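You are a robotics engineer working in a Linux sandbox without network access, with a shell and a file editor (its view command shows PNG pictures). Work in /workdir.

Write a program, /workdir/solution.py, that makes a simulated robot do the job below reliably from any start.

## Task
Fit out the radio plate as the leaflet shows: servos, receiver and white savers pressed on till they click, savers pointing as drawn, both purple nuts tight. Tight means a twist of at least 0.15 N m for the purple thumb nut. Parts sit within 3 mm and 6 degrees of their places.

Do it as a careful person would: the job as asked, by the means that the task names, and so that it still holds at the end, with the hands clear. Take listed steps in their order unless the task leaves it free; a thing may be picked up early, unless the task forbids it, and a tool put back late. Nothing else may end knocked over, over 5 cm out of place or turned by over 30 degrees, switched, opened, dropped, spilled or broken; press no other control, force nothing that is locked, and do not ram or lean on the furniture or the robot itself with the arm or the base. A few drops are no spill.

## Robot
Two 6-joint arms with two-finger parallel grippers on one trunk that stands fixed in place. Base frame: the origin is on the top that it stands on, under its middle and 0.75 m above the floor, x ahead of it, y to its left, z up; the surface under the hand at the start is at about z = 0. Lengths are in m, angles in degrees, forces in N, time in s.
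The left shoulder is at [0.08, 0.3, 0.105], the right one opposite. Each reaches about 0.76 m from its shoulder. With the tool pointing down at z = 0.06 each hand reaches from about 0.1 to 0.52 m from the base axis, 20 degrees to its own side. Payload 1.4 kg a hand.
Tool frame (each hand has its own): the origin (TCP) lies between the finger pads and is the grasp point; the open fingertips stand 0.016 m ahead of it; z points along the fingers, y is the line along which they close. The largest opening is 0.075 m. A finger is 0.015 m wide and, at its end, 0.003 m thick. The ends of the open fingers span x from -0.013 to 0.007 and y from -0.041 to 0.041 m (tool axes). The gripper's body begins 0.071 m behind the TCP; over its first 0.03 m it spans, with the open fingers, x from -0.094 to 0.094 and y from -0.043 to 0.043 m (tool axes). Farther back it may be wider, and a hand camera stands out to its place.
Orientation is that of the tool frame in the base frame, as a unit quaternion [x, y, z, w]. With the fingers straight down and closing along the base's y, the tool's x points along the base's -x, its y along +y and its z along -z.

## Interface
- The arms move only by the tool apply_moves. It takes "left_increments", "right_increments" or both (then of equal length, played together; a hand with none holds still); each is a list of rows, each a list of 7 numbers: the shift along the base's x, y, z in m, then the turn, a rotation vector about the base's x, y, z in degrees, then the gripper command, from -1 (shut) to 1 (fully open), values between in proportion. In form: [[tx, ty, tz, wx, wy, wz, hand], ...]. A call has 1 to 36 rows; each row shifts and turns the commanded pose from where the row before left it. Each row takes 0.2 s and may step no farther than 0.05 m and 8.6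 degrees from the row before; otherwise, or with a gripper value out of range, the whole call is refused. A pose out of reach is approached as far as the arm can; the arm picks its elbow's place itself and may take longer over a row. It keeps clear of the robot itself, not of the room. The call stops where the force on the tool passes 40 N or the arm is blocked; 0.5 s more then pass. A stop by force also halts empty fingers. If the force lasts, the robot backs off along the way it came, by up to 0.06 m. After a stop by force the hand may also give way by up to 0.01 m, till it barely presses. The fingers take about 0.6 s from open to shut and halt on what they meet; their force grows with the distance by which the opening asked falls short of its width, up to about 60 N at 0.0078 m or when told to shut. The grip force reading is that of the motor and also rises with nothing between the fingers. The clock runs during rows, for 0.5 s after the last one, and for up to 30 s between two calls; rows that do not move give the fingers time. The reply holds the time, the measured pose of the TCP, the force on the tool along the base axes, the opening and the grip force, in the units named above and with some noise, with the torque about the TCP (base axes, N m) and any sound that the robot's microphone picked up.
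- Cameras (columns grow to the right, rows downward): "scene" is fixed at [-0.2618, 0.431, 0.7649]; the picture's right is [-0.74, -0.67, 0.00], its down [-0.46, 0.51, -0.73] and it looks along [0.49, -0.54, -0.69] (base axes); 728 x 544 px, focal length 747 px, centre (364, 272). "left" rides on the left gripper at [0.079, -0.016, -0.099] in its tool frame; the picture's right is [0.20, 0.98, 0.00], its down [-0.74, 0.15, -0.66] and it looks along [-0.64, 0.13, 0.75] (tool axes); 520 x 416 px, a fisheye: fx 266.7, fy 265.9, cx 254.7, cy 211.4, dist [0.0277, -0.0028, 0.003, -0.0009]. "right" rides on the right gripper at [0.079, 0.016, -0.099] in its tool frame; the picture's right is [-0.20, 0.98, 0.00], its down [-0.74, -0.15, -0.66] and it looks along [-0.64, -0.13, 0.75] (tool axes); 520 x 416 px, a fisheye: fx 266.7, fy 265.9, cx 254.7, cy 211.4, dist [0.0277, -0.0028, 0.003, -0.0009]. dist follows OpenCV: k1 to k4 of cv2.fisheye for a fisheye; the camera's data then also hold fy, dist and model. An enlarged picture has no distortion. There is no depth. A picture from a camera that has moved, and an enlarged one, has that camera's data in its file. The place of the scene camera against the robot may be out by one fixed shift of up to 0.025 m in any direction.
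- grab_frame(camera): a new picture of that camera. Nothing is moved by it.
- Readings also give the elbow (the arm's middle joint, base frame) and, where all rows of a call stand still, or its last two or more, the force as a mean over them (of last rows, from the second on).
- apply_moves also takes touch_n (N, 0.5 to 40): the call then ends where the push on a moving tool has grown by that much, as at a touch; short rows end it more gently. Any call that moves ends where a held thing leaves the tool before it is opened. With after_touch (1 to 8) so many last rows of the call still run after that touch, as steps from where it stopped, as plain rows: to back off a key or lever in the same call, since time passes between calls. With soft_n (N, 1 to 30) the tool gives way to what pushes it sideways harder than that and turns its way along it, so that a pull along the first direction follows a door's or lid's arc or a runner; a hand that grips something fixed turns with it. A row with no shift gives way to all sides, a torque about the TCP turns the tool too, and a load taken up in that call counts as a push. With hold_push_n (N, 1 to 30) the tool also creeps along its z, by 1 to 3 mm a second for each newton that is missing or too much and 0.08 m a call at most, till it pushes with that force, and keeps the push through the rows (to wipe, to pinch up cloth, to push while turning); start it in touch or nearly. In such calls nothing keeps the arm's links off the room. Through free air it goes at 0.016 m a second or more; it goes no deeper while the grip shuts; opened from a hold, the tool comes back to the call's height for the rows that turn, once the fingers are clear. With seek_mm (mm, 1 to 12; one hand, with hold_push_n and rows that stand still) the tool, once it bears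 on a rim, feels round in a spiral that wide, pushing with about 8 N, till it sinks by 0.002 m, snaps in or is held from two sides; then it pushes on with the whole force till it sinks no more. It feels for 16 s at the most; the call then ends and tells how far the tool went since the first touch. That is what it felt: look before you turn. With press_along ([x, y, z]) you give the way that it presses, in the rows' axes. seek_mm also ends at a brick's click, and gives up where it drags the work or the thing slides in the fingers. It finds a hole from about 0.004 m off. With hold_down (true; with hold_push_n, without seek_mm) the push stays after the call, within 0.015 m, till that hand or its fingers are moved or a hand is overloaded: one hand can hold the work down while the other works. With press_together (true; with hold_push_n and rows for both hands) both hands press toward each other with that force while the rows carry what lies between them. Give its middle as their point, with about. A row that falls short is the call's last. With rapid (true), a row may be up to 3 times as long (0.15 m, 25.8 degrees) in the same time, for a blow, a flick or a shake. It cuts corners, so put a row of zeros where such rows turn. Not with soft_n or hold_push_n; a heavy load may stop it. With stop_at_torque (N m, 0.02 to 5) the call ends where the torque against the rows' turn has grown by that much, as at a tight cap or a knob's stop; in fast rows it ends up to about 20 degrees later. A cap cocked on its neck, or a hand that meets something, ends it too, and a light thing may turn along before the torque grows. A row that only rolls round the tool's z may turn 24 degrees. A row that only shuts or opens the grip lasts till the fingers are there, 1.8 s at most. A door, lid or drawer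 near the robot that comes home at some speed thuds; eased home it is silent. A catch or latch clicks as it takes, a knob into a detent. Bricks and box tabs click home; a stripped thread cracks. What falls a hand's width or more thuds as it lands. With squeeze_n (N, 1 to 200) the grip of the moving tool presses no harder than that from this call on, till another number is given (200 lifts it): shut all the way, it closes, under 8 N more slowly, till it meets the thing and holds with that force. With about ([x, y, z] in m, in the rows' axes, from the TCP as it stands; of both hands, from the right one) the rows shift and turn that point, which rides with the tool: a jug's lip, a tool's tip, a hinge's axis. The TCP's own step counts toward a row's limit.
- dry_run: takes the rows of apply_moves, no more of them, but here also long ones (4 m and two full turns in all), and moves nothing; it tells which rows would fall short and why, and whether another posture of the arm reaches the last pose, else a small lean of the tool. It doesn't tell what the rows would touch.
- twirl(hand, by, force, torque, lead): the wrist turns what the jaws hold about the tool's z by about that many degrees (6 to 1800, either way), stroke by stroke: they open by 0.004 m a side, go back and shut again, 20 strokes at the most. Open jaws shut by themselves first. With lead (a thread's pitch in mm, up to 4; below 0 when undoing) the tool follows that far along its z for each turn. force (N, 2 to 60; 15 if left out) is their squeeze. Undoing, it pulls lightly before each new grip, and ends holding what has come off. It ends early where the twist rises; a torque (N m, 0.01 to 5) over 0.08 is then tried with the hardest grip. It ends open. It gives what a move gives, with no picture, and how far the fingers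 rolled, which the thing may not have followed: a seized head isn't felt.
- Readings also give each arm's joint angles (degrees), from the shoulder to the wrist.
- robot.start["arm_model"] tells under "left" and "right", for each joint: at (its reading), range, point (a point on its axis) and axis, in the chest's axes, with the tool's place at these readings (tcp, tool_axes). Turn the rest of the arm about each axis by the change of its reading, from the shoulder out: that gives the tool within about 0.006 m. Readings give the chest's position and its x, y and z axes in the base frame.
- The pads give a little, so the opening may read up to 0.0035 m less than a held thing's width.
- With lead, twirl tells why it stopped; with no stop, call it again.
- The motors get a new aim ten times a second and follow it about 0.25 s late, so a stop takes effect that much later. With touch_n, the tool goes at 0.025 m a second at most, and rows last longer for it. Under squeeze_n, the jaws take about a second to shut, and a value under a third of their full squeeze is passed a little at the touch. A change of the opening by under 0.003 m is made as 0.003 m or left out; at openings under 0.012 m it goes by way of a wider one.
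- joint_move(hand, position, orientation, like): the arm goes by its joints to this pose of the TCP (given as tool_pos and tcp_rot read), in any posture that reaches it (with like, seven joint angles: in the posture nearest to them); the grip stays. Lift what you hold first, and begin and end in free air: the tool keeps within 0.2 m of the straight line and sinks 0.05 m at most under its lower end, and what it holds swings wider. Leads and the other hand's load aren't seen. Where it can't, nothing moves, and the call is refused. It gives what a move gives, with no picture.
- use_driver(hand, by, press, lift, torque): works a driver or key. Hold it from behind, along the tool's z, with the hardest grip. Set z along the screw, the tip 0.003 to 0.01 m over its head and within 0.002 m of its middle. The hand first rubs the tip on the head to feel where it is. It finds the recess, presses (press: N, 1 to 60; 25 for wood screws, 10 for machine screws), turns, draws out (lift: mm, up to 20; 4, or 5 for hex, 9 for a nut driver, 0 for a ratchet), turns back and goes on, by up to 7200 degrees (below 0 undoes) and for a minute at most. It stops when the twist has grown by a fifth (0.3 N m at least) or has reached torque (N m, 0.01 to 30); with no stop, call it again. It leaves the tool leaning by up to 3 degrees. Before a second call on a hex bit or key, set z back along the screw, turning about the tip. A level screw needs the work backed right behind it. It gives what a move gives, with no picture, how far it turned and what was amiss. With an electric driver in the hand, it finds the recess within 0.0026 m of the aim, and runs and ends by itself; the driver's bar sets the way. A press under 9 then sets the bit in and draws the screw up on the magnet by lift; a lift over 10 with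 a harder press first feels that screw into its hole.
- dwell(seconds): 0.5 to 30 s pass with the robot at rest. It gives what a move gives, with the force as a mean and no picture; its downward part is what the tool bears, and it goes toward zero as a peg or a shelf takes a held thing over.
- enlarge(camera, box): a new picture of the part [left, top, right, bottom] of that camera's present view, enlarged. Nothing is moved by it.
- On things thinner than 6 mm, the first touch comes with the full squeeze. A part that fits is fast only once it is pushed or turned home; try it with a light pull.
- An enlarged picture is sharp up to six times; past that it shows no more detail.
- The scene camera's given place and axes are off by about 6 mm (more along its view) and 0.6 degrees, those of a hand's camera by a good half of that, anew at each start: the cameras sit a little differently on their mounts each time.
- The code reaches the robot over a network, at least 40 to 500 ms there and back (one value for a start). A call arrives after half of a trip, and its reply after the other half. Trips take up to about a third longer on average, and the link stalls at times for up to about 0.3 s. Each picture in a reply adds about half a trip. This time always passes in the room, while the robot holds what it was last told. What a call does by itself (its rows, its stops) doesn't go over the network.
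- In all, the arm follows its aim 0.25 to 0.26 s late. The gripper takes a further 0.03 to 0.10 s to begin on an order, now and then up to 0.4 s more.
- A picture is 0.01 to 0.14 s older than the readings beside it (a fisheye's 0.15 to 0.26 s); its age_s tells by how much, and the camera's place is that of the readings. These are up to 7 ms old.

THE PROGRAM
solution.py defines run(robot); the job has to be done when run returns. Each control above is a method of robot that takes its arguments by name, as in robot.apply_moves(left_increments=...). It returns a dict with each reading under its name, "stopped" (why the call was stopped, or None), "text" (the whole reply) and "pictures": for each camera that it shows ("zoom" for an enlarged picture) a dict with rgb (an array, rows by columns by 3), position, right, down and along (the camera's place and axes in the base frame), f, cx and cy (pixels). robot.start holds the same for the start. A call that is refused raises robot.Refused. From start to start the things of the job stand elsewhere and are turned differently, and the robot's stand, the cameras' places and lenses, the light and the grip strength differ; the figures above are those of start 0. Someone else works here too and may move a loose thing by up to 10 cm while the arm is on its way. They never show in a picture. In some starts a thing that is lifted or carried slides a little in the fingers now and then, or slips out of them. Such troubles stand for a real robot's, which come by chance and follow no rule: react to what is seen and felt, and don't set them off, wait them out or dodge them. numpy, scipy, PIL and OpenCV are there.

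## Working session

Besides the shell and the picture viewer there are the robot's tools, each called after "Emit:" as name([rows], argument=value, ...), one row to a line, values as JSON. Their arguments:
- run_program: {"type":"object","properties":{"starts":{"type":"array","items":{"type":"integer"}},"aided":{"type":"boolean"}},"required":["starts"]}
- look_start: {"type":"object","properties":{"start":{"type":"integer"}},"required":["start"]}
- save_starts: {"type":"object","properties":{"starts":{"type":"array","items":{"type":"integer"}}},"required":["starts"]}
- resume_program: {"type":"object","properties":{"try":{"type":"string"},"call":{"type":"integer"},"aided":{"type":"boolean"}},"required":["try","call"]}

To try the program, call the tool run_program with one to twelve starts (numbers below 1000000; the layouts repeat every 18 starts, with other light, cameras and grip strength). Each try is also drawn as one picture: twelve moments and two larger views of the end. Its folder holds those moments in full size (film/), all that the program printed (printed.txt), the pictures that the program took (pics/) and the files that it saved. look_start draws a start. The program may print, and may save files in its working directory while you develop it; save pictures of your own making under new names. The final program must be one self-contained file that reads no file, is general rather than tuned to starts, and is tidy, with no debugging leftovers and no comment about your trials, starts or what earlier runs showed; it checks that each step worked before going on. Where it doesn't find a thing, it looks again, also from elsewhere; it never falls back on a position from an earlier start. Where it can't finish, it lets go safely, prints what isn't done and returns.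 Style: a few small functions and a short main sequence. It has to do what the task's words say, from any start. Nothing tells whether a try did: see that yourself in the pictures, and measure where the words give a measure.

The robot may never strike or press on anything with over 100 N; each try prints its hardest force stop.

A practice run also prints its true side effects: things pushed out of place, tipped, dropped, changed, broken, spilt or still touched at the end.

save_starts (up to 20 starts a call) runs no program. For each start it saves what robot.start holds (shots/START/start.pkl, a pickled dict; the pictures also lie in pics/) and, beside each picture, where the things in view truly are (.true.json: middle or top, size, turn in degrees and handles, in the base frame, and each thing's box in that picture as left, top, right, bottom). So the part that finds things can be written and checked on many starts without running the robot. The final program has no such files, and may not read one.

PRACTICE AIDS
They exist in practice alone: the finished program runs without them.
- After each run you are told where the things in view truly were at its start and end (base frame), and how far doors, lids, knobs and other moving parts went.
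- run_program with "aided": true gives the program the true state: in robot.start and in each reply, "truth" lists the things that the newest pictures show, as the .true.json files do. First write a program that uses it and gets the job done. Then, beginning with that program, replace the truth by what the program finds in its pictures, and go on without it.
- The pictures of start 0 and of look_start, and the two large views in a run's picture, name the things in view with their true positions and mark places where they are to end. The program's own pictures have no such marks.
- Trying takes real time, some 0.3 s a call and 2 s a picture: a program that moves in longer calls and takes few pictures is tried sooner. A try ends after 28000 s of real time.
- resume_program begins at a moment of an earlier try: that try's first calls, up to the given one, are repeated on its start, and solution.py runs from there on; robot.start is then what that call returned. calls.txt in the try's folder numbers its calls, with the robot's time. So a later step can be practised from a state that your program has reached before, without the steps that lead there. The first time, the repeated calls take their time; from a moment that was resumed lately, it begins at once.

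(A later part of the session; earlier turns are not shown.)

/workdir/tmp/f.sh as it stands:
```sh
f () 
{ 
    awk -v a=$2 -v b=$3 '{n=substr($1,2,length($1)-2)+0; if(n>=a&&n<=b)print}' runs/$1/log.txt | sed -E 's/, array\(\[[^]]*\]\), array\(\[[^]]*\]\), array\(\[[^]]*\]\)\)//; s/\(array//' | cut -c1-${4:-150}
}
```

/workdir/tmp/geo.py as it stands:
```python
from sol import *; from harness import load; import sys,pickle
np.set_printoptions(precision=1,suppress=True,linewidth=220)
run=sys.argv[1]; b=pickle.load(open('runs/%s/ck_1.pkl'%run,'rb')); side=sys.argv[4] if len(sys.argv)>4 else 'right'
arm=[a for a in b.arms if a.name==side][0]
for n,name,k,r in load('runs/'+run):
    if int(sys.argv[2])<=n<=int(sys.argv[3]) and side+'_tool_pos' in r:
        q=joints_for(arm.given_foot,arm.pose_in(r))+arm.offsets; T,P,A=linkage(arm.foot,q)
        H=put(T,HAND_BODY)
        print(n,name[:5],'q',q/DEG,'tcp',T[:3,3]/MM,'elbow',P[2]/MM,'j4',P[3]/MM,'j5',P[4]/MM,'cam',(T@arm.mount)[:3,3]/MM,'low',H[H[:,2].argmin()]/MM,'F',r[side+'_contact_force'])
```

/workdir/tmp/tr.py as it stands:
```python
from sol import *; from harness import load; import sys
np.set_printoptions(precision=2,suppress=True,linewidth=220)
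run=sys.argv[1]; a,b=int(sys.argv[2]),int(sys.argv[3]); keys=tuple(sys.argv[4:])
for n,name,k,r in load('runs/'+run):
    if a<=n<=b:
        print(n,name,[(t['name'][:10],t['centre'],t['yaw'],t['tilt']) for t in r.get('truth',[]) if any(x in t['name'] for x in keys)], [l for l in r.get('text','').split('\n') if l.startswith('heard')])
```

View /workdir/tmp/leaf.png

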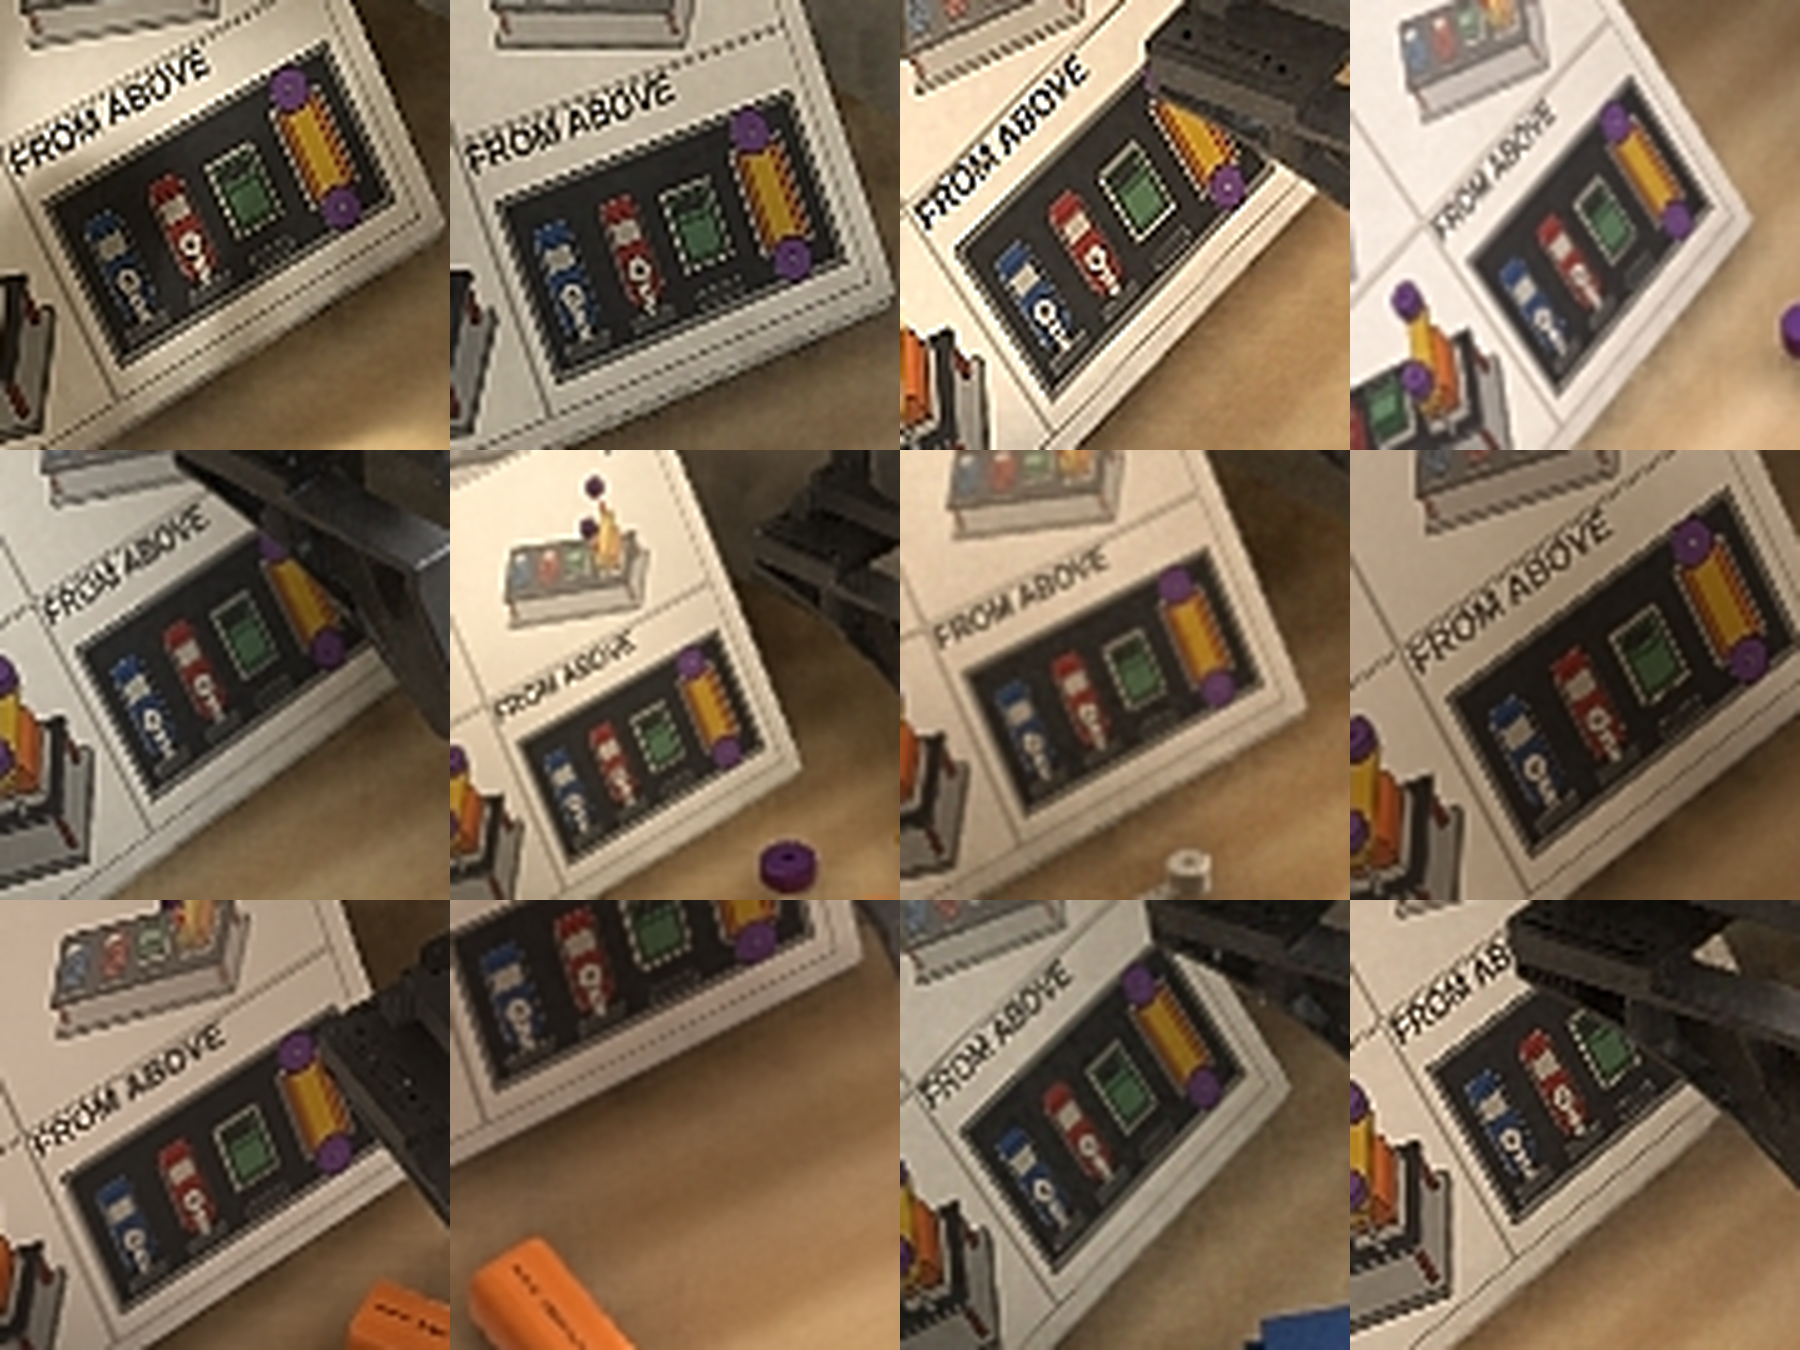

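```bash
cd /workdir; . tmp/f.sh; echo ==80; f 038_start80 415 440; echo ==97; f 038_start97 335 356; echo ==73; f 038_start73 135 235
```

```text
==80
[417] see_held score 0.75/192 [ 0.6 -0.1 -1.2  0.2  1.   0.9] 1.5s
[418] see_plate score 0.74/287 ([ 0.6,  0.2, -0.2,  0. , -0.4, -0. ]) 1.8s
[418] OFF yellow b [-0.6  0.9 23.   0.5  0.4 -0.9] F [0.0, -1.3, 1.8] de -2.6
[421] see_held score 0.76/193 [ 0.1 -0.  -0.2  0.7  0.2  0.1] 1.2s
[422] see_plate score 0.73/286 ([ 0.6,  0.1,  0.1, -0. , -0.3, -0. ]) 1.8s
[422] OFF yellow b [ 0.3  0.4 20.3  0.5  1.  -0.1] F [0.1, -0.3, 2.4] de -2.6
[424] see_held score 0.65/185 [ 0.9  0.  -1.7  0.2  1.6  0.3] 1.8s
[425] see_plate score 0.75/301 ([ 0.7,  0.1,  0.1, -0. , -0.3,  0. ]) 1.9s
[425] OFF yellow b [ 0.4  1.8 11.2  2.   1.3 -0.3] F [0.7, -0.8, 1.7] de -2.6
[427] press 4 [-0.   0.1 -0.2 -0.  -0.1  0. ] [-0.1, -0.5, 9.0]
[428] see_held score 0.75/154 [-1.5  0.5  3.1 -0.2 -2.9 -0.5] 1.7s
[429] see_plate score 0.72/315 ([ 0.6,  0.2, -0.3,  0. , -0.2,  0. ]) 2.2s
[429] OFF yellow b [ 0.8  0.4  0.1 -1.3  1.1  0.1] F [-0.1, -0.5, 9.0] de -2.6
[431]   >> apply_moves stopped in row 4 (right hand): the held thing left the tool; the commanded pose is now the measured one
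[433] see_plate score 0.75/315 ([ 0.4, -0.3,  0.6,  0. , -0.3, -0. ]) 1.3s
[434] placed [ 0.1 -0.3 -0.4 -2.5  0.6 -0.1] 0.2841861165699376
[434] see_placed score 0.75/315  3.0s
[434] CHECKPOINT 6
[434] STEP 7 t 810.9
[435] PLAN purple nut right 0 [0. 0.] None
[437] loose purple nut 0.69 0.68 [ 0.   0.   0.1  0.  -0.1  5.8]
[437] see_loose score 0.69/176 [ 471.4 -421.5    6.5] 1.3s
==97
[335] see_plate score 0.72/227 ([-0.3, -0. , -1.2, -0.1,  0.1,  0.1]) 1.9s
[335] OFF yellow b [ 0.9 -0.  21.3 -0.7 -0.7 -0.4] F [0.7, 0.0, 1.8] de 0.0
[337] see_held score 0.62/191 [ 0.6  0.  -1.2  0.2  1.5  0.1] 2.0s
[338] see_plate score 0.70/224 ([-0.3, -0.2, -0.8, -0.2,  0.1,  0.1]) 1.8s
[338] OFF yellow b [ 0.2 -0.5 21.  -1.6 -0.2 -0.2] F [0.5, -1.3, 0.8] de 0.0
[340] see_held score 0.64/191 [ 0.   0.1 -0.1  0.3 -0.1  0.1] 1.8s
[341] see_plate score 0.73/250 ([-0.2, -0.3, -1.1, -0.2,  0.1,  0.1]) 2.9s
[341] OFF yellow b [ 0.4 -0.7 12.5 -1.6 -0.5 -0.3] F [-0.8, 0.0, 2.7] de 0.0
[343] press 4 [-0.1  0.1 -0.1  0.   0.  -0. ] [1.2, -2.3, 9.2]
[344] see_held score 0.66/160 [-1.9 -0.   1.4 -0.  -2.8 -0.1] 1.8s
[345] see_plate score 0.71/262 ([-0.2, -0. , -0.8, -0.1,  0.1,  0. ]) 2.2s
[345] OFF yellow b [ 0.5  0.6 -0.   1.3 -0.8 -0.2] F [1.2, -2.3, 9.2] de 0.0
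[347]   >> apply_moves stopped in row 4 (right hand): the held thing left the tool; the commanded pose is now the measured one
[349] see_plate score 0.70/270 ([-0.5, -0.4, -0.9, -0.1,  0.2, -0. ]) 1.5s
[350] placed [-0.1 -1.  -1.6 -1.6  0.6 -0.2] 0.8994023114690638
[350] see_placed score 0.75/216  4.0s
[350] CHECKPOINT 6
[350] STEP 7 t 737.4
[352] identify white saver [308.4  71.5   5.6] 0.10/219
[353] identify white saver [ 416.2 -401.6   10. ] 0.30/233
[354] identify white saver [  57.9 -369.9   10. ] 0.26/208
[355] identify white saver [ 112.6 -479.2   10. ] 0.12/232
[355] identify score 0.30/233 white saver 5.7s
[355] PLAN purple nut right 0 [0. 0.] None
==73
[136]   >> apply_moves heard: snap
[136] press 12 [ 0.  -0.1 -0.9 -0.2 -0.1  0. ] [0.8, -1.6, 9.3]
[138] CHECKPOINT 2
[138] STEP 3 t 286.1
[139] PLAN red servo right 40 [0. 0.] [320. 160.   0.]
[142] loose red servo 0.74 0.74 [ 0.  0.  0.  0. -0. -0.]
[142] see_loose score 0.74/376 [ 192.  -214.2    7.7] 1.6s
[146]   >> apply_moves stopped in row 8 (right hand): the held thing left the tool; the commanded pose is now the measured one
[148] see_held score 0.15/299 FAILED 1.5s
[148] SETBACK it is not in the fingers as it should be
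[154] PLAN red servo right 40 [0. 0.] [320. 160.   0.]
[156] loose red servo 0.72 0.72 [ 0. -0.  0. -0.  0.  0.]
[156] see_loose score 0.72/377 [ 193.9 -217.1    7.8] 2.7s
[161] see_held score 0.81/297 [-6.   0.2  4.8 -0.8  0.9 -0.3] 1.0s
[163] see_held score 0.81/298 [-0.1  0.1  0.2 -0.  -0.1  0.1] 2.0s
[169] PLAN red servo left 0 [0. 0.] None
[172] loose red servo 0.74 0.64 [-0.1 -0.3  1.   0.2 -0.4  0. ]
[172] see_loose score 0.74/375 [319.3 157.9  20.2] 2.7s
[179] see_held score 0.68/265 [-1.7  0.1 -3.9 -0.  -0.8  0.5] 1.5s
[181] see_held score 0.66/264 [ 0.1 -0.1 -0.1  0.1  0.2 -0. ] 1.2s
[182] see_plate score 0.74/225 ([-0.5,  0.3,  0.5, -0.2,  0. , -0.2]) 1.4s
[182] OFF red serv [-2.9 -0.1 79.2 -0.4  0.7  0.2] F [0.6, -0.4, 1.2] de 0.0
[188] see_held score 0.65/270 [ 0.  -0.  -0.4 -0.2 -0.8 -0.1] 1.6s
[189] see_plate score 0.72/208 ([ 0.4, -1.2, -0. , -0.4, -0.3,  0.2]) 1.7s
[189] OFF red serv [-1.  -1.7 28.9  0.4 -0.  -0.6] F [-0.5, -1.0, 1.5] de 0.0
[191] see_held score 0.67/282 [ 0.  -0.   0.  -0.1  0.   0.2] 1.1s
[192] see_plate score 0.70/212 ([ 0.1, -0.8,  0.4, -0.4,  0.1,  0. ]) 1.7s
[192] OFF red serv [-0.2  0.2 27.6  0.2  0.8 -0.3] F [-1.3, -0.3, 1.4] de 0.0
[194] see_held score 0.68/235 [ 1.3 -0.3 -0.8  0.4  1.3  0.3] 1.5s
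[195] see_plate score 0.70/204 ([-0.1, -0.5,  0.3, -0.2,  0.2, -0.1]) 1.7s
[195] OFF red serv [ 0.2 -0.9 20.6 -1.   0.2 -0.6] F [-0.7, -0.5, 2.5] de 0.0
[197] press 12 [ 0.2  0.  -0.1 -0.2  0.3 -0.1] [-0.5, -0.7, 9.2]
[198] see_held score 0.69/233 [ 0.4 -0.2 -0.2  0.1  0.2  0.1] 1.5s
[199] see_plate score 0.68/208 ([ 0.2, -0.9, -0.4, -0.3, -0.3,  0.1]) 1.2s
[199] OFF red serv [ 0.4 -1.4  3.6 -1.6 -0.7 -1.1] F [-0.5, -0.7, 9.2] de 0.0
[200] press 18 [ 0.   0.  -0.  -0.1  0.1  0.1] [0.3, -1.4, 9.6]
[201] press 24 [-0.4 -0.2  0.  -0.   0.  -0.2] [0.3, -2.1, 10.4]
[206] press 18 [-0.1  0.1 -0.2  0.2  0.2 -0. ] [-2.1, 0.0, 6.0]
[207] press 24 [0. 0. 0. 0. 0. 0.] [-0.4, -0.9, 7.5]
[208] press 30 [ 0.1  0.  -0.  -0.1  0.  -0. ] [-1.7, -1.0, 7.6]
[210] SETBACK it has not clicked
[216] PLAN red servo right -12 [0. 0.] None
[218] loose red servo 0.58 0.37 [ -6.5  11.  -15.3  -0.7   0.3  -0.1]
[218] see_loose score 0.58/379 [211.9  86.1  39. ] 2.0s
[223] see_held score 0.69/295 [-0.2 -0.3  0.3  0.4  0.4 -0.3] 1.1s
[225] see_held score 0.71/294 [ 0.  -0.1 -0.1  0.4 -0.   0.4] 1.5s
[226] see_plate score 0.74/240 ([-1.2,  0.4, -0.7,  0.3,  0.4,  0.1]) 1.2s
[226] OFF red serv [-2.5 -2.8 82.8 -1.3  4.4  0.2] F [-3.0, -5.0, -3.8] de 0.0
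[232] see_held score 0.67/294 [-0.   0.3  0.1 -0.6 -0.  -0.1] 1.4s
[233] see_plate score 0.76/217 ([-1. ,  1.6, -0.5,  0.4,  0.1, -0. ]) 2.1s
[233] OFF red serv [ 1.   1.3 29.3 -0.1 -0.9  0. ] F [0.2, 0.1, 1.2] de 0.0
```

```bash
cd /workdir; . tmp/f.sh; echo ==87; f 038_start87 438 470;  f 038_start87 795 860; echo ==93; f 038_start93 318 345; f 038_start93 436 462; echo ==99; f 038_start99 160 190; echo ==73;  f 038_start73 338 365
```

```text
==87
[439] see_plate score 0.71/288 ([-0.1, -0.8, -0.4, -0.2, -0.4, -0. ]) 1.3s
[440] placed [ 0.2 -0.4  0.3 -2.6  0.6 -0.4] 0.48981530122401784
[440] see_placed score 0.71/288  3.0s
[440] CHECKPOINT 6
[440] STEP 7 t 655.4
[441] PLAN purple nut right 0 [0. 0.] None
[443] loose purple nut 0.70 0.70 [-0.  -0.   0.  -0.1  0.1 11.3]
[443] see_loose score 0.70/176 [431.1   0.1   9.3] 1.2s
[449] see_held score 0.32/174 FAILED 1.2s
[449] SETBACK it is not in the fingers as it should be
[456] see_held score 0.31/175 FAILED 1.5s
[461] PLAN purple nut right 0 [0. 0.] None
[463] loose purple nut 0.66 0.66 [-0.  -0.   0.   0.1  0.1 15.5]
[463] see_loose score 0.66/175 [ 164.3 -102.     9.2] 1.4s
[469] see_held score 0.57/140 [ 0.3 -0.1 -0.7  0.1 -0.6  0.1] 1.8s
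[796] see_plate score 0.57/169 ([ 0.1, -2. , -0.2, -0.3,  0.3, -0.1]) 1.5s
[799] twist 1 0.39
[800] twist 2 0.48
[801] NUT 0.035 2277 True
[803] CHECKPOINT 9
[803] STEP 10 t 1466.1
[804] PLAN white saver right -12 [0. 0.] None
[806] loose white saver 0.03 0.05 [ 38.8  33.2  -0.3   0.    0.  102.1]
[806] see_loose score 0.05/193 FAILED 1.1s
[806] SETBACK it does not lie as it did
[813] identify white saver [497.6 421.8  10. ] 0.25/233
[814] identify white saver [ 522.  -138.3   10. ] 0.69/229
[814] identify score 0.69/229 white saver 2.2s
[814] PLAN white saver right -12 [0. 0.] None
[816] loose white saver 0.69 0.69 [ 0. -0. -0. -0. -0.  0.]
[816] see_loose score 0.69/231 [ 522.6 -130.1    7.7] 1.3s
[819] SETBACK the grasp missed
[825] PLAN white saver right -12 [0. 0.] None
[827] loose white saver 0.67 0.67 [ 0.1 -0.  -0.1  0.  -0.   0. ]
[827] see_loose score 0.67/231 [ 523.2 -131.6    7.4] 1.3s
[834] see_held score 0.38/191 FAILED 1.1s
[834] SETBACK it is not in the fingers as it should be
[840] see_held score 0.42/205 [ 3.6  0.5  1.5  0.3  4.5 -2.5] 1.1s
[846] PLAN white saver left -12 [0. 0.] None
[849] loose white saver 0.59 0.59 [-0.  -0.  -0.   0.1 -0.  -0.1]
[849] see_loose score 0.59/231 [ 181.7 -160.6    8.6] 1.2s
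[856] see_held score 0.47/189 [ 1.6 -0.1 -0.   0.3  1.2 -0.6] 1.1s
[858] see_held score 0.58/188 [-0.1  0.1  0.  -0.2 -2.1  0.5] 1.2s
[859] see_plate score 0.69/218 ([-0.2, -2. ,  0.5, -0.2, -0.4, -0.2]) 1.3s
[859] OFF white sa [-0.9  0.9 48.1  0.4 -2.3 -0.9] F [-3.3, 6.1, -3.6] de 0.0
==93
[322] see_held score 0.76/187 [-0.   0.   0.  -0.1 -0.1 -0. ] 1.9s
[323] see_plate score 0.70/305 ([0.3, 0.4, 0.4, 0.2, 0.1, 0. ]) 2.2s
[323] OFF green re [-5.1  1.5 13.1  0.1  0.6  0.1] F [1.2, -1.0, 1.1] de 1.6
[329] SETBACK something is in the way
[335] see_held score 0.79/187 [ 0.1 -0.1 -0.2  0.3 -0.2  0.1] 1.6s
[341] PLAN green receiver right 0 [0. 0.] None
[343] loose green receiver 0.82 0.82 [-0. -0.  0.  0.  0.  0.]
[343] see_loose score 0.82/250 [ 359.9 -237.9    8.5] 1.9s
[437] loose purple nut 0.58 0.57 [ 0.   0.  -0.   0.1  0.   6.2]
[437] see_loose score 0.58/176 [ 208.4 -368.9    8.7] 1.2s
[445] SETBACK the grasp missed
[451] PLAN purple nut right 12 [0. 0.] None
[453] loose purple nut 0.59 0.55 [ 0.7 -0.1 -2.6  0.1  0.1  5.2]
[453] see_loose score 0.59/176 [ 207.3 -368.9   11. ] 1.3s
[458] see_held score 0.53/142 [-1.3 -0.1  0.2  0.3  1.4  0. ] 1.7s
[460] see_held score 0.57/143 [-0.1 -0.  -0.   0.3 -0.3  0.1] 2.0s
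[461] see_plate score 0.64/160 ([-0.4,  0.5, -0.4,  0. ,  0.4,  0. ]) 2.2s
[461] OFF purple n [ 0.2 -1.2 25.5  0.8  1.6 -0.4] F [2.3, -0.2, 1.6] de 0.0
==99
[163] see_held score 0.63/191 [ 0.7 -0.1 -0.7  0.8  2.3  0.5] 1.4s
[164] see_plate score 0.69/308 ([ 0.3,  0.2, -0.2,  0. , -0.1,  0.1]) 1.1s
[164] OFF green re [ 0.7  0.7  9.9 -2.5 -0.6 -0.6] F [-0.3, -0.2, 2.6] de 0.0
[166] see_held score 0.50/187 [-0.7 -0.2 -1.2  0.1 -9.   0. ] 1.1s
[167] see_plate score 0.69/294 ([ 0.1, -0.1, -0. , -0.1,  0. ,  0. ]) 1.3s
[167] OFF green re [ 0.2  1.  10.5  9.1 -0.1  0.2] F [-0.5, -1.7, 1.3] de 0.0
[170] see_held score 0.43/199 [ 0.9  0.1 -2.2  0.2 -1.6  0. ] 1.4s
[171] see_plate score 0.72/289 ([ 0.4,  0.2,  0. , -0. , -0.1,  0. ]) 1.1s
[171] OFF green re [ 0.  -0.3 10.9  1.6 -0.3 -0. ] F [-0.8, -1.2, 2.0] de 0.0
[173] see_held score 0.32/177 FAILED 1.2s
[173] SETBACK it is not in the fingers as it should be
[179] see_held score 0.81/191 [-0.7  0.   4.  -0.5  9.4 -0.5] 1.4s
[185] PLAN green receiver right 0 [0. 0.] None
[187] loose green receiver 0.83 0.84 [ 0.1 -0.1 -0.1 -0.2 -0.4  0.1]
[187] see_loose score 0.84/245 [ 259.  -422.2    9.7] 1.2s
==73
[340] see_plate score 0.75/344 ([ 0.1, -0.1,  1.2,  0.4,  0.3, -0.1]) 1.8s
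[341] placed [-0.2 -0.3  1.4 -0.5 -1.1 -0.2] 0.9444013601583934
[341] see_placed score 0.81/239  3.3s
[341] CHECKPOINT 6
[341] STEP 7 t 714.1
[342] PLAN purple nut right 0 [0. 0.] None
[344] loose purple nut 0.68 0.67 [ 0.2 -0.1 -0.3  0.2 -0.2 12.9]
[344] see_loose score 0.68/176 [ 400.2 -142.4    2.9] 1.1s
[348] SETBACK the grasp missed
[355] identify purple nut [ 400.2 -142.4    2.9] 0.24/186
[356] identify purple nut [ 378.4 -125.3   10. ] 0.83/186
[356] identify score 0.83/186 purple nut 2.2s
[356] PLAN purple nut right 0 [0. 0.] None
[358] loose purple nut 0.64 0.61 [ 0.2 -0.1  0.5  0.3 -0.1 -8.1]
[358] see_loose score 0.64/176 [ 371.3 -128.2    4.4] 1.3s
[363] see_held score 0.57/148 [ 0.8 -0.  -0.7  0.8  0.7  0. ] 1.7s
[365] see_held score 0.56/148 [-0.3  0.   0.3 -0.1 -0.2  0.1] 2.5s
```

```bash
cd /workdir; cat tmp/seat2.py | head -40; ./py tmp/tr.py 038_start73 186 236 red radio | cut -c1-200
```

```text
from sol import *; from harness import load; import sys,pickle,re,glob
np.set_printoptions(precision=1,suppress=True,linewidth=220)
for run in sorted(glob.glob('runs/%s*'%sys.argv[1])):
    L={n:(name,k,r) for n,name,k,r in load(run) if not name.startswith('note')}
    last=None; out=''
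    for line in open(run+'/log.txt'):
        n=int(line[1:line.index(']')]) if line.startswith('[') else None
        if ' OFF ' in line: last=line.split()[2]
        if ' press ' in line and last in sys.argv[2:]:
            T=L[n][2].get('truth',[]); P=[t for t in T if 'plate' in t['name']]; S=[t for t in T if t['name'].startswith(last)]
            if P and S:
                Pp=flat(*P[0]['centre'][:2],P[0]['yaw']*DEG)
                c=min((put(inv(Pp),s['centre'])/MM for s in S),key=lambda c:abs(c[1]+10)+abs(c[2]-55)+(abs(c[0]+30)<20)*-10)
                f=line.split()[2]
                if f=='12': out+='\n%s %d %s '%(run[-2:],n,last)
                out+=' %s:(%.0f %.0f %.0f)%s'%(f,*c,'SNAP' if 'snap' in L[n][2]['text'] else '')
    print(out,end='')
186 apply_moves [('radio plat', [0.186, 0.058, 0.045], -145.0, 0), ('red servo', [0.21, 0.078, 0.065], -145.0, 0)] []
187 apply_moves [('radio plat', [0.186, 0.058, 0.045], -145.0, 0), ('red servo', [0.211, 0.078, 0.066], -145.0, 0)] []
188 enlarge [('radio plat', [0.186, 0.058, 0.045], -145.0, 0), ('red servo', [0.21, 0.078, 0.066], -145.0, 0)] []
189 enlarge [('radio plat', [0.186, 0.058, 0.045], -145.0, 0), ('red servo', [0.21, 0.078, 0.066], -145.0, 0)] []
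190 apply_moves [('radio plat', [0.186, 0.058, 0.045], -145.0, 0), ('red servo', [0.211, 0.076, 0.065], -144.0, 1)] []
191 enlarge [('radio plat', [0.186, 0.058, 0.045], -145.0, 0), ('red servo', [0.211, 0.076, 0.065], -144.0, 1)] []
192 enlarge [('radio plat', [0.186, 0.058, 0.045], -145.0, 0), ('red servo', [0.211, 0.076, 0.065], -144.0, 1)] []
193 apply_moves [('radio plat', [0.186, 0.058, 0.045], -145.0, 0), ('red servo', [0.211, 0.076, 0.057], -144.0, 0)] []
194 enlarge [('radio plat', [0.186, 0.058, 0.045], -145.0, 0), ('red servo', [0.211, 0.076, 0.057], -144.0, 0)] []
195 enlarge [('radio plat', [0.186, 0.058, 0.045], -145.0, 0), ('red servo', [0.211, 0.076, 0.057], -144.0, 0)] []
196 apply_moves [('radio plat', [0.186, 0.058, 0.045], -145.0, 0), ('red servo', [0.211, 0.075, 0.04], -144.0, 1)] []
197 apply_moves [('radio plat', [0.186, 0.058, 0.045], -145.0, 0), ('red servo', [0.211, 0.075, 0.04], -145.0, 1)] []
198 enlarge [('radio plat', [0.186, 0.058, 0.045], -145.0, 0), ('red servo', [0.211, 0.075, 0.04], -145.0, 1)] []
199 enlarge [('radio plat', [0.186, 0.058, 0.045], -145.0, 0), ('red servo', [0.211, 0.075, 0.04], -145.0, 1)] []
200 apply_moves [('radio plat', [0.186, 0.058, 0.045], -145.0, 0), ('red servo', [0.211, 0.075, 0.04], -144.0, 1)] []
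201 apply_moves [('radio plat', [0.186, 0.058, 0.045], -145.0, 0), ('red servo', [0.211, 0.075, 0.04], -144.0, 1)] []
202 apply_moves [('radio plat', [0.186, 0.058, 0.045], -145.0, 0), ('red servo', [0.211, 0.076, 0.039], -145.0, 0)] []
203 apply_moves [('radio plat', [0.186, 0.058, 0.045], -145.0, 0), ('red servo', [0.211, 0.076, 0.039], -145.0, 0)] []
204 apply_moves [('radio plat', [0.186, 0.058, 0.045], -145.0, 0), ('red servo', [0.211, 0.076, 0.04], -144.0, 0)] []
205 apply_moves [('radio plat', [0.186, 0.058, 0.045], -145.0, 0), ('red servo', [0.211, 0.076, 0.039], -144.0, 0)] []
206 apply_moves [('radio plat', [0.186, 0.058, 0.045], -145.0, 0), ('red servo', [0.211, 0.076, 0.039], -144.0, 0)] []
207 apply_moves [('radio plat', [0.186, 0.058, 0.045], -145.0, 0), ('red servo', [0.211, 0.076, 0.039], -144.0, 0)] []
208 apply_moves [('radio plat', [0.186, 0.058, 0.045], -145.0, 0), ('red servo', [0.211, 0.076, 0.039], -144.0, 0)] []
209 apply_moves [('radio plat', [0.186, 0.058, 0.045], -145.0, 0), ('red servo', [0.211, 0.076, 0.039], -145.0, 0)] []
210 apply_moves [('radio plat', [0.186, 0.058, 0.045], -145.0, 0), ('red servo', [0.211, 0.076, 0.039], -145.0, 0)] []
211 apply_moves [('radio plat', [0.186, 0.058, 0.045], -145.0, 0), ('red servo', [0.211, 0.076, 0.039], -145.0, 0)] []
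212 apply_moves [('radio plat', [0.186, 0.058, 0.045], -145.0, 0), ('red servo', [0.211, 0.076, 0.039], -145.0, 0)] []
213 joint_move [('radio plat', [0.186, 0.058, 0.045], -145.0, 0), ('red servo', [0.211, 0.076, 0.039], -145.0, 0)] []
214 apply_moves [('radio plat', [0.186, 0.058, 0.045], -145.0, 0), ('red servo', [0.211, 0.076, 0.039], -145.0, 0)] []
215 apply_moves [('radio plat', [0.186, 0.058, 0.045], -145.0, 0), ('red servo', [0.211, 0.076, 0.039], -145.0, 0)] []
216 grab_frame [('radio plat', [0.186, 0.058, 0.045], -145.0, 0), ('red servo', [0.211, 0.076, 0.039], -145.0, 0)] []
217 apply_moves [('radio plat', [0.186, 0.058, 0.045], -145.0, 0), ('red servo', [0.211, 0.076, 0.039], -145.0, 0)] []
218 enlarge [('radio plat', [0.186, 0.058, 0.045], -145.0, 0), ('red servo', [0.211, 0.076, 0.039], -145.0, 0)] []
219 apply_moves [('radio plat', [0.186, 0.058, 0.045], -145.0, 0), ('red servo', [0.211, 0.076, 0.039], -145.0, 0)] []
220 apply_moves [('radio plat', [0.186, 0.058, 0.045], -145.0, 0), ('red servo', [0.211, 0.076, 0.039], -145.0, 0)] []
221 apply_moves [('radio plat', [0.186, 0.058, 0.045], -145.0, 0), ('red servo', [0.211, 0.076, 0.039], -145.0, 1)] []
222 apply_moves [('radio plat', [0.186, 0.058, 0.045], -145.0, 0), ('red servo', [0.21, 0.076, 0.067], -145.0, 1)] []
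223 enlarge [('radio plat', [0.186, 0.058, 0.045], -145.0, 0), ('red servo', [0.21, 0.076, 0.067], -145.0, 1)] []
224 apply_moves [('radio plat', [0.186, 0.058, 0.045], -145.0, 0), ('red servo', [0.211, 0.077, 0.12], -144.0, 5)] []
225 enlarge [('radio plat', [0.186, 0.058, 0.045], -145.0, 0), ('red servo', [0.211, 0.077, 0.12], -144.0, 5)] []
226 enlarge [('radio plat', [0.186, 0.058, 0.045], -145.0, 0), ('red servo', [0.211, 0.077, 0.12], -144.0, 5)] []
227 apply_moves [('radio plat', [0.186, 0.058, 0.045], -145.0, 0), ('red servo', [0.209, 0.074, 0.076], -144.0, 1)] []
228 apply_moves [('radio plat', [0.186, 0.058, 0.045], -145.0, 0), ('red servo', [0.211, 0.072, 0.065], -145.0, 1)] []
229 apply_moves [('radio plat', [0.186, 0.058, 0.045], -145.0, 0), ('red servo', [0.211, 0.073, 0.065], -144.0, 1)] []
230 apply_moves [('radio plat', [0.186, 0.058, 0.045], -145.0, 0), ('red servo', [0.212, 0.074, 0.068], -144.0, 1)] []
231 apply_moves [('radio plat', [0.186, 0.058, 0.045], -145.0, 0), ('red servo', [0.212, 0.074, 0.067], -145.0, 1)] []
232 enlarge [('radio plat', [0.186, 0.058, 0.045], -145.0, 0), ('red servo', [0.212, 0.074, 0.067], -145.0, 1)] []
233 enlarge [('radio plat', [0.186, 0.058, 0.045], -145.0, 0), ('red servo', [0.212, 0.074, 0.067], -145.0, 1)] []
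234 apply_moves [('radio plat', [0.186, 0.058, 0.045], -145.0, 0), ('red servo', [0.211, 0.074, 0.066], -145.0, 1)] []
235 apply_moves [('radio plat', [0.186, 0.058, 0.045], -145.0, 0), ('red servo', [0.211, 0.074, 0.066], -145.0, 1)] []
236 apply_moves [('radio plat', [0.186, 0.058, 0.045], -145.0, 0), ('red servo', [0.21, 0.075, 0.067], -145.0, 1)] []
```

```bash
cd /workdir; . tmp/f.sh; f 038_start93 262 335 | grep -v "see_"; f 038_start99 130 210| grep -v "see_"
```

```text
[262] OFF green re [-0.2 -0.1  9.5  0.   0.2  0.1] F [0.4, -0.4, 1.6] de 0.0
[265] OFF green re [-0.6  0.1  5.5  0.2  0.1  0.1] F [-1.3, 0.2, 8.5] de 0.0
[272] OFF green re [ 0.2 -1.4  9.6 -0.2  0.1 -0.3] F [1.8, -0.8, 1.2] de 0.0
[275] OFF green re [ 0.2 -0.1  5.4  0.7  0.1 -0.2] F [-1.1, -0.3, 8.4] de 0.0
[279] OFF green re [ 1.4 -0.3  8.5  0.   0.1  0. ] F [1.5, -1.4, 1.2] de 0.0
[282] OFF green re [-0.   0.5  5.4  0.4 -0.1  0.2] F [-3.0, 0.6, 6.4] de 0.0
[288] OFF green re [1.  2.1 9.5 0.2 0.4 0. ] F [0.2, -1.6, 0.9] de 0.0
[291] OFF green re [ 0.3  1.6  8.7 -0.2  0.1  0. ] F [0.9, -0.7, 0.5] de 0.0
[294] OFF green re [0.1 2.  7.3 1.  0.5 0.2] F [-3.1, 1.6, 9.8] de 0.0
[303] OFF green re [-0.7  0.6  9.4 -0.4 -0.2  0.5] F [1.0, -1.7, 2.1] de 1.6
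[306] OFF green re [-3.1  3.8  5.9  1.2  0.2  0.3] F [-1.8, 1.8, 8.1] de 1.6
[315] OFF green re [-4.7 -2.  11.8 -1.1  0.3  0.3] F [1.0, -0.6, 0.3] de 1.6
[323] OFF green re [-5.1  1.5 13.1  0.1  0.6  0.1] F [1.2, -1.0, 1.1] de 1.6
[329] SETBACK something is in the way
[133] OFF red serv [ 0.4  0.8 29.   0.  -0.2 -0.3] F [0.4, -1.4, 1.6] de 0.0
[136] OFF red serv [-1.   0.1 28.9  0.1  0.6 -0. ] F [-0.3, -0.3, 1.3] de 0.0
[139] OFF red serv [ 0.6  0.4 28.5  0.1 -0.6  0.2] F [0.3, -0.7, 2.0] de 0.0
[142] OFF red serv [ 0.1 -0.6 19.7 -0.7 -0.4 -0.1] F [-0.3, -0.7, 1.1] de 0.0
[144]   >> apply_moves heard: snap
[144] press 12 [ 0.1 -0.1 -1.   0.1 -0.1 -0. ] [-0.4, -1.7, 7.6]
[146] CHECKPOINT 3
[146] STEP 4 t 289.2
[147] PLAN green receiver right 0 [0. 0.] None
[149] loose green receiver 0.81 0.81 [-0.  0.  0. -0.  0. -0.]
[158] OFF green re [-1.6  0.8 60.4  2.6  1.1  0.4] F [3.3, 0.4, 1.2] de 0.0
[164] OFF green re [ 0.7  0.7  9.9 -2.5 -0.6 -0.6] F [-0.3, -0.2, 2.6] de 0.0
[167] OFF green re [ 0.2  1.  10.5  9.1 -0.1  0.2] F [-0.5, -1.7, 1.3] de 0.0
[171] OFF green re [ 0.  -0.3 10.9  1.6 -0.3 -0. ] F [-0.8, -1.2, 2.0] de 0.0
[173] SETBACK it is not in the fingers as it should be
[185] PLAN green receiver right 0 [0. 0.] None
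[187] loose green receiver 0.83 0.84 [ 0.1 -0.1 -0.1 -0.2 -0.4  0.1]
[196] OFF green re [-1.9  2.3 58.7  0.6  0.2 -0.7] F [-4.1, -1.2, -1.9] de 0.0
[202] OFF green re [ 1.5 -0.3  8.9  0.2 -0.4  0.2] F [-0.4, -1.3, 2.6] de 0.0
[206] OFF green re [-0.2  0.3 10.3 -0.2  0.2 -0. ] F [0.9, -1.3, 2.2] de 0.0
[209] OFF green re [ 0.3 -0.   1.6 -0.5  0.   0.3] F [0.2, -0.2, 5.3] de 0.0
```

```bash
cd /workdir; ./py tmp/geo.py 038_start73 196 210 left | cut -c1-220; ./py tmp/tr.py 038_start93 248 330 green radio | grep apply | cut -c1-200; . tmp/f.sh; f 038_start93 240 266
```

```text
196 apply q [-53.   13.2 105.5  65.1  92.3  -0.6] tcp [213.5  84.7  60.6] elbow [108.2 236.1 362.1] j4 [255.   41.4 297.4] j5 [252.1  45.3 223.5] cam [159.7 134.7 165.9] low [311.4  36.  123.5] F [1.0, -1.8, 8.3]
197 apply q [-52.8  13.1 105.5  65.   92.6  -0.3] tcp [213.7  84.7  60.5] elbow [108.4 236.3 362.1] j4 [255.9  42.2 297.3] j5 [253.   46.  223.4] cam [160.5 135.3 165.8] low [311.8  36.2 123.2] F [-0.5, -0.7, 9.2]
200 apply q [-52.7  13.1 105.6  65.   92.7  -0.4] tcp [213.7  84.7  60.5] elbow [108.3 236.5 362.1] j4 [256.   42.6 297.3] j5 [253.2  46.3 223.5] cam [160.4 135.3 165.8] low [311.9  36.5 123.2] F [0.3, -1.4, 9.6]
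201 apply q [-52.8  13.1 105.6  65.   92.7  -0.3] tcp [213.3  84.5  60.5] elbow [108.2 236.5 362.2] j4 [255.5  42.3 297.3] j5 [252.7  46.  223.5] cam [160.2 135.3 165.8] low [311.4  36.  123.2] F [0.3, -2.1, 10.4]
202 apply q [-52.8  13.  105.7  64.8  93.2  -0.3] tcp [212.1  83.6  60.4] elbow [107.9 236.8 362.2] j4 [255.1  42.5 297.3] j5 [252.4  46.2 223.4] cam [159.5 135.  165.7] low [310.5  35.5 122.8] F [0.3, -3.0, 10.0]
203 apply q [-52.8  13.  105.5  65.2  92.2  -0.3] tcp [214.5  85.6  61.3] elbow [108.  236.8 362.2] j4 [255.6  42.5 298.2] j5 [252.7  46.3 224.3] cam [160.6 135.8 166.5] low [312.2  36.8 124.4] F [-2.1, 2.0, -0.9]
204 apply q [-52.7  13.1 105.4  65.2  92.5  -0.4] tcp [214.3  85.1  61.3] elbow [108.2 236.6 362.2] j4 [256.1  42.5 298.2] j5 [253.2  46.3 224.3] cam [160.7 135.5 166.5] low [312.3  36.7 124.2] F [-1.2, 0.3, 0.2]
205 apply q [-52.8  13.  105.6  64.8  92.4  -0.4] tcp [214.5  84.8  60.5] elbow [108.  236.8 362.2] j4 [255.4  42.7 297.6] j5 [252.7  46.2 223.7] cam [160.6 135.4 165.5] low [312.2  36.3 123.8] F [-0.2, -1.8, 5.7]
206 apply q [-52.8  13.2 105.5  65.   92.4  -0.4] tcp [214.4  84.9  60.4] elbow [108.5 236.1 362. ] j4 [256.   41.9 297.2] j5 [253.1  45.7 223.4] cam [160.8 135.2 165.7] low [312.2  36.2 123.3] F [-2.1, 0.0, 6.0]
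207 apply q [-52.8  13.2 105.5  65.   92.4  -0.4] tcp [214.4  84.9  60.4] elbow [108.5 236.1 362. ] j4 [256.   41.9 297.2] j5 [253.1  45.7 223.4] cam [160.8 135.2 165.7] low [312.2  36.2 123.3] F [-0.4, -0.9, 7.5]
208 apply q [-52.7  13.2 105.5  65.   92.5  -0.3] tcp [214.5  84.9  60.4] elbow [108.5 236.2 362.1] j4 [256.2  42.3 297.3] j5 [253.3  46.  223.4] cam [161.  135.4 165.6] low [312.4  36.3 123.3] F [-1.7, -1.0, 7.6]
209 apply q [-52.7  13.3 105.4  65.1  92.9  -0.2] tcp [213.9  84.2  60.5] elbow [108.8 236.  362. ] j4 [256.6  42.1 297.2] j5 [253.8  45.9 223.4] cam [161.  135.  165.9] low [312.2  35.8 123. ] F [-0.9, -1.6, 6.0]
210 apply q [-52.5  12.3 100.3  71.6  92.6   0.2] tcp [215.1  85.7  88.2] elbow [106.3 239.7 363. ] j4 [258.1  41.9 324.6] j5 [254.9  46.1 250.8] cam [162.6 136.  194. ] low [313.2  36.4 150.2] F [-0.4, 0.1, -2.6]
248 apply_moves [('radio plat', [0.255, -0.189, 0.045], -111.0, 0), ('green rece', [0.251, -0.202, 0.061], -111.0, 1)] []
249 apply_moves [('radio plat', [0.255, -0.189, 0.045], -111.0, 0), ('green rece', [0.252, -0.204, 0.061], -111.0, 1)] []
250 apply_moves [('radio plat', [0.255, -0.189, 0.045], -111.0, 0), ('green rece', [0.251, -0.203, 0.06], -111.0, 1)] []
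251 apply_moves [('radio plat', [0.255, -0.189, 0.045], -111.0, 0), ('green rece', [0.25, -0.203, 0.06], -111.0, 1)] []
252 apply_moves [('radio plat', [0.255, -0.189, 0.045], -111.0, 0), ('green rece', [0.25, -0.203, 0.06], -111.0, 1)] []
255 apply_moves [('radio plat', [0.255, -0.189, 0.045], -111.0, 0), ('green rece', [0.25, -0.203, 0.057], -111.0, 1)] []
258 apply_moves [('radio plat', [0.255, -0.189, 0.045], -111.0, 0), ('green rece', [0.252, -0.201, 0.065], -111.0, 1)] []
259 apply_moves [('radio plat', [0.255, -0.189, 0.045], -111.0, 0), ('green rece', [0.25, -0.201, 0.059], -112.0, 1)] []
260 apply_moves [('radio plat', [0.255, -0.189, 0.045], -111.0, 0), ('green rece', [0.25, -0.202, 0.061], -111.0, 1)] []
263 apply_moves [('radio plat', [0.255, -0.189, 0.045], -111.0, 0), ('green rece', [0.25, -0.202, 0.056], -111.0, 1)] []
266 apply_moves [('radio plat', [0.255, -0.189, 0.045], -111.0, 0), ('green rece', [0.251, -0.201, 0.063], -111.0, 1)] []
267 apply_moves [('radio plat', [0.255, -0.189, 0.045], -111.0, 0), ('green rece', [0.25, -0.202, 0.061], -111.0, 1)] []
268 apply_moves [('radio plat', [0.255, -0.189, 0.045], -111.0, 0), ('green rece', [0.25, -0.202, 0.06], -112.0, 1)] []
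269 apply_moves [('radio plat', [0.255, -0.189, 0.045], -111.0, 0), ('green rece', [0.249, -0.202, 0.06], -111.0, 1)] []
270 apply_moves [('radio plat', [0.255, -0.189, 0.045], -111.0, 0), ('green rece', [0.249, -0.202, 0.061], -112.0, 1)] []
273 apply_moves [('radio plat', [0.255, -0.189, 0.045], -111.0, 0), ('green rece', [0.25, -0.203, 0.056], -111.0, 1)] []
276 apply_moves [('radio plat', [0.255, -0.189, 0.045], -111.0, 0), ('green rece', [0.251, -0.201, 0.064], -111.0, 1)] []
277 apply_moves [('radio plat', [0.255, -0.189, 0.045], -111.0, 0), ('green rece', [0.249, -0.204, 0.06], -111.0, 1)] []
280 apply_moves [('radio plat', [0.255, -0.189, 0.045], -111.0, 0), ('green rece', [0.25, -0.203, 0.057], -111.0, 1)] []
283 apply_moves [('radio plat', [0.255, -0.189, 0.045], -111.0, 0), ('green rece', [0.251, -0.202, 0.065], -111.0, 1)] []
284 apply_moves [('radio plat', [0.255, -0.189, 0.045], -111.0, 0), ('green rece', [0.25, -0.204, 0.06], -111.0, 1)] []
285 apply_moves [('radio plat', [0.255, -0.189, 0.045], -111.0, 0), ('green rece', [0.251, -0.205, 0.06], -112.0, 1)] []
286 apply_moves [('radio plat', [0.255, -0.189, 0.045], -111.0, 0), ('green rece', [0.251, -0.205, 0.06], -111.0, 1)] []
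289 apply_moves [('radio plat', [0.255, -0.189, 0.045], -111.0, 0), ('green rece', [0.251, -0.204, 0.06], -111.0, 1)] []
292 apply_moves [('radio plat', [0.255, -0.189, 0.045], -111.0, 0), ('green rece', [0.251, -0.203, 0.058], -111.0, 0)] []
295 apply_moves [('radio plat', [0.255, -0.189, 0.045], -111.0, 0), ('green rece', [0.254, -0.201, 0.065], -111.0, 1)] []
296 apply_moves [('radio plat', [0.255, -0.189, 0.045], -111.0, 0), ('green rece', [0.252, -0.202, 0.061], -111.0, 1)] []
297 apply_moves [('radio plat', [0.255, -0.189, 0.045], -111.0, 0), ('green rece', [0.251, -0.201, 0.061], -111.0, 1)] []
298 apply_moves [('radio plat', [0.255, -0.189, 0.045], -111.0, 0), ('green rece', [0.253, -0.203, 0.061], -111.0, 1)] []
299 apply_moves [('radio plat', [0.255, -0.189, 0.045], -111.0, 0), ('green rece', [0.253, -0.203, 0.062], -111.0, 1)] []
300 apply_moves [('radio plat', [0.255, -0.189, 0.045], -111.0, 0), ('green rece', [0.252, -0.203, 0.061], -111.0, 1)] []
301 apply_moves [('radio plat', [0.255, -0.189, 0.045], -111.0, 0), ('green rece', [0.251, -0.202, 0.062], -111.0, 1)] []
304 apply_moves [('radio plat', [0.255, -0.189, 0.045], -111.0, 0), ('green rece', [0.252, -0.201, 0.058], -111.0, 1)] []
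307 apply_moves [('radio plat', [0.255, -0.189, 0.045], -111.0, 0), ('green rece', [0.257, -0.199, 0.068], -111.0, 1)] []
308 apply_moves [('radio plat', [0.255, -0.189, 0.045], -111.0, 0), ('green rece', [0.249, -0.199, 0.063], -111.0, 2)] []
309 apply_moves [('radio plat', [0.255, -0.189, 0.045], -111.0, 0), ('green rece', [0.251, -0.199, 0.063], -111.0, 2)] []
310 apply_moves [('radio plat', [0.255, -0.189, 0.045], -111.0, 0), ('green rece', [0.25, -0.199, 0.062], -111.0, 2)] []
311 apply_moves [('radio plat', [0.255, -0.189, 0.045], -111.0, 0), ('green rece', [0.249, -0.198, 0.064], -111.0, 2)] []
312 apply_moves [('radio plat', [0.255, -0.189, 0.045], -111.0, 0), ('green rece', [0.25, -0.199, 0.064], -111.0, 2)] []
313 apply_moves [('radio plat', [0.255, -0.189, 0.045], -111.0, 0), ('green rece', [0.25, -0.198, 0.064], -111.0, 2)] []
316 apply_moves [('radio plat', [0.255, -0.189, 0.045], -111.0, 0), ('green rece', [0.254, -0.199, 0.065], -111.0, 1)] []
317 apply_moves [('radio plat', [0.255, -0.189, 0.045], -111.0, 0), ('green rece', [0.253, -0.198, 0.064], -111.0, 1)] []
318 apply_moves [('radio plat', [0.255, -0.189, 0.045], -111.0, 0), ('green rece', [0.253, -0.199, 0.065], -111.0, 1)] []
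319 apply_moves [('radio plat', [0.255, -0.189, 0.045], -111.0, 0), ('green rece', [0.254, -0.199, 0.065], -111.0, 1)] []
320 apply_moves [('radio plat', [0.255, -0.189, 0.045], -111.0, 0), ('green rece', [0.255, -0.199, 0.066], -111.0, 1)] []
321 apply_moves [('radio plat', [0.255, -0.189, 0.045], -111.0, 0), ('green rece', [0.254, -0.199, 0.066], -111.0, 1)] []
324 apply_moves [('radio plat', [0.255, -0.189, 0.045], -111.0, 0), ('green rece', [0.254, -0.199, 0.065], -111.0, 1)] []
325 apply_moves [('radio plat', [0.255, -0.189, 0.045], -111.0, 0), ('green rece', [0.254, -0.199, 0.064], -111.0, 1)] []
326 apply_moves [('radio plat', [0.255, -0.189, 0.045], -111.0, 0), ('green rece', [0.254, -0.199, 0.066], -111.0, 1)] []
327 apply_moves [('radio plat', [0.255, -0.189, 0.045], -111.0, 0), ('green rece', [0.253, -0.199, 0.065], -111.0, 1)] []
328 apply_moves [('radio plat', [0.255, -0.189, 0.045], -111.0, 0), ('green rece', [0.254, -0.198, 0.066], -111.0, 1)] []
329 apply_moves [('radio plat', [0.255, -0.189, 0.045], -111.0, 0), ('green rece', [0.254, -0.198, 0.066], -110.0, 1)] []
[242] see_held score 0.76/187 [-0.  -0.  -0.  -0.  -0.1 -0. ] 2.0s
[243] see_plate score 0.70/289 ([-0.1,  0.3,  0.3,  0.3,  0.2, -0. ]) 1.9s
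[243] OFF green re [ 0.3 -0.5  8.3  0.1  0.  -0. ] F [0.0, -1.0, 2.5] de 0.0
[245] see_held score 0.78/187 [ 0.   0.   0.  -0.   0.1 -0. ] 1.2s
[246] see_plate score 0.70/292 ([-0.2,  0.4,  0.3,  0.4,  0.1, -0. ]) 2.0s
[246] OFF green re [ 0.2 -0.3  5.4  0.3  0.1  0. ] F [-2.3, -0.3, 8.9] de 0.0
[253] see_held score 0.77/187 [-0.  0. -0. -0. -0. -0.] 1.7s
[254] see_plate score 0.71/290 ([-0.2,  0.3,  0.2,  0.4, -0. , -0.1]) 1.7s
[254] OFF green re [ 0.3  0.8  9.1 -0.1 -0.  -0.1] F [1.0, -0.5, 1.8] de 0.0
[256] see_held score 0.80/187 [-0.1  0.   0.1 -0.1 -0.1 -0. ] 2.1s
[257] see_plate score 0.70/298 ([-0. ,  0.4,  0.1,  0.5,  0. , -0. ]) 2.0s
[257] OFF green re [ 0.1  0.7  5.7  0.2 -0.2  0. ] F [-2.8, -0.1, 9.3] de 0.0
[261] see_held score 0.75/187 [ 0.1  0.  -0.1 -0.1  0.  -0. ] 1.6s
[262] see_plate score 0.72/292 ([-0. ,  0.5,  0.4,  0.4,  0. ,  0. ]) 2.2s
[262] OFF green re [-0.2 -0.1  9.5  0.   0.2  0.1] F [0.4, -0.4, 1.6] de 0.0
[264] see_held score 0.78/187 [ 0.1  0.  -0.   0.   0.1 -0. ] 1.4s
[265] see_plate score 0.69/296 ([-0.2,  0.3,  0.3,  0.4,  0.1, -0. ]) 1.2s
[265] OFF green re [-0.6  0.1  5.5  0.2  0.1  0.1] F [-1.3, 0.2, 8.5] de 0.0
```

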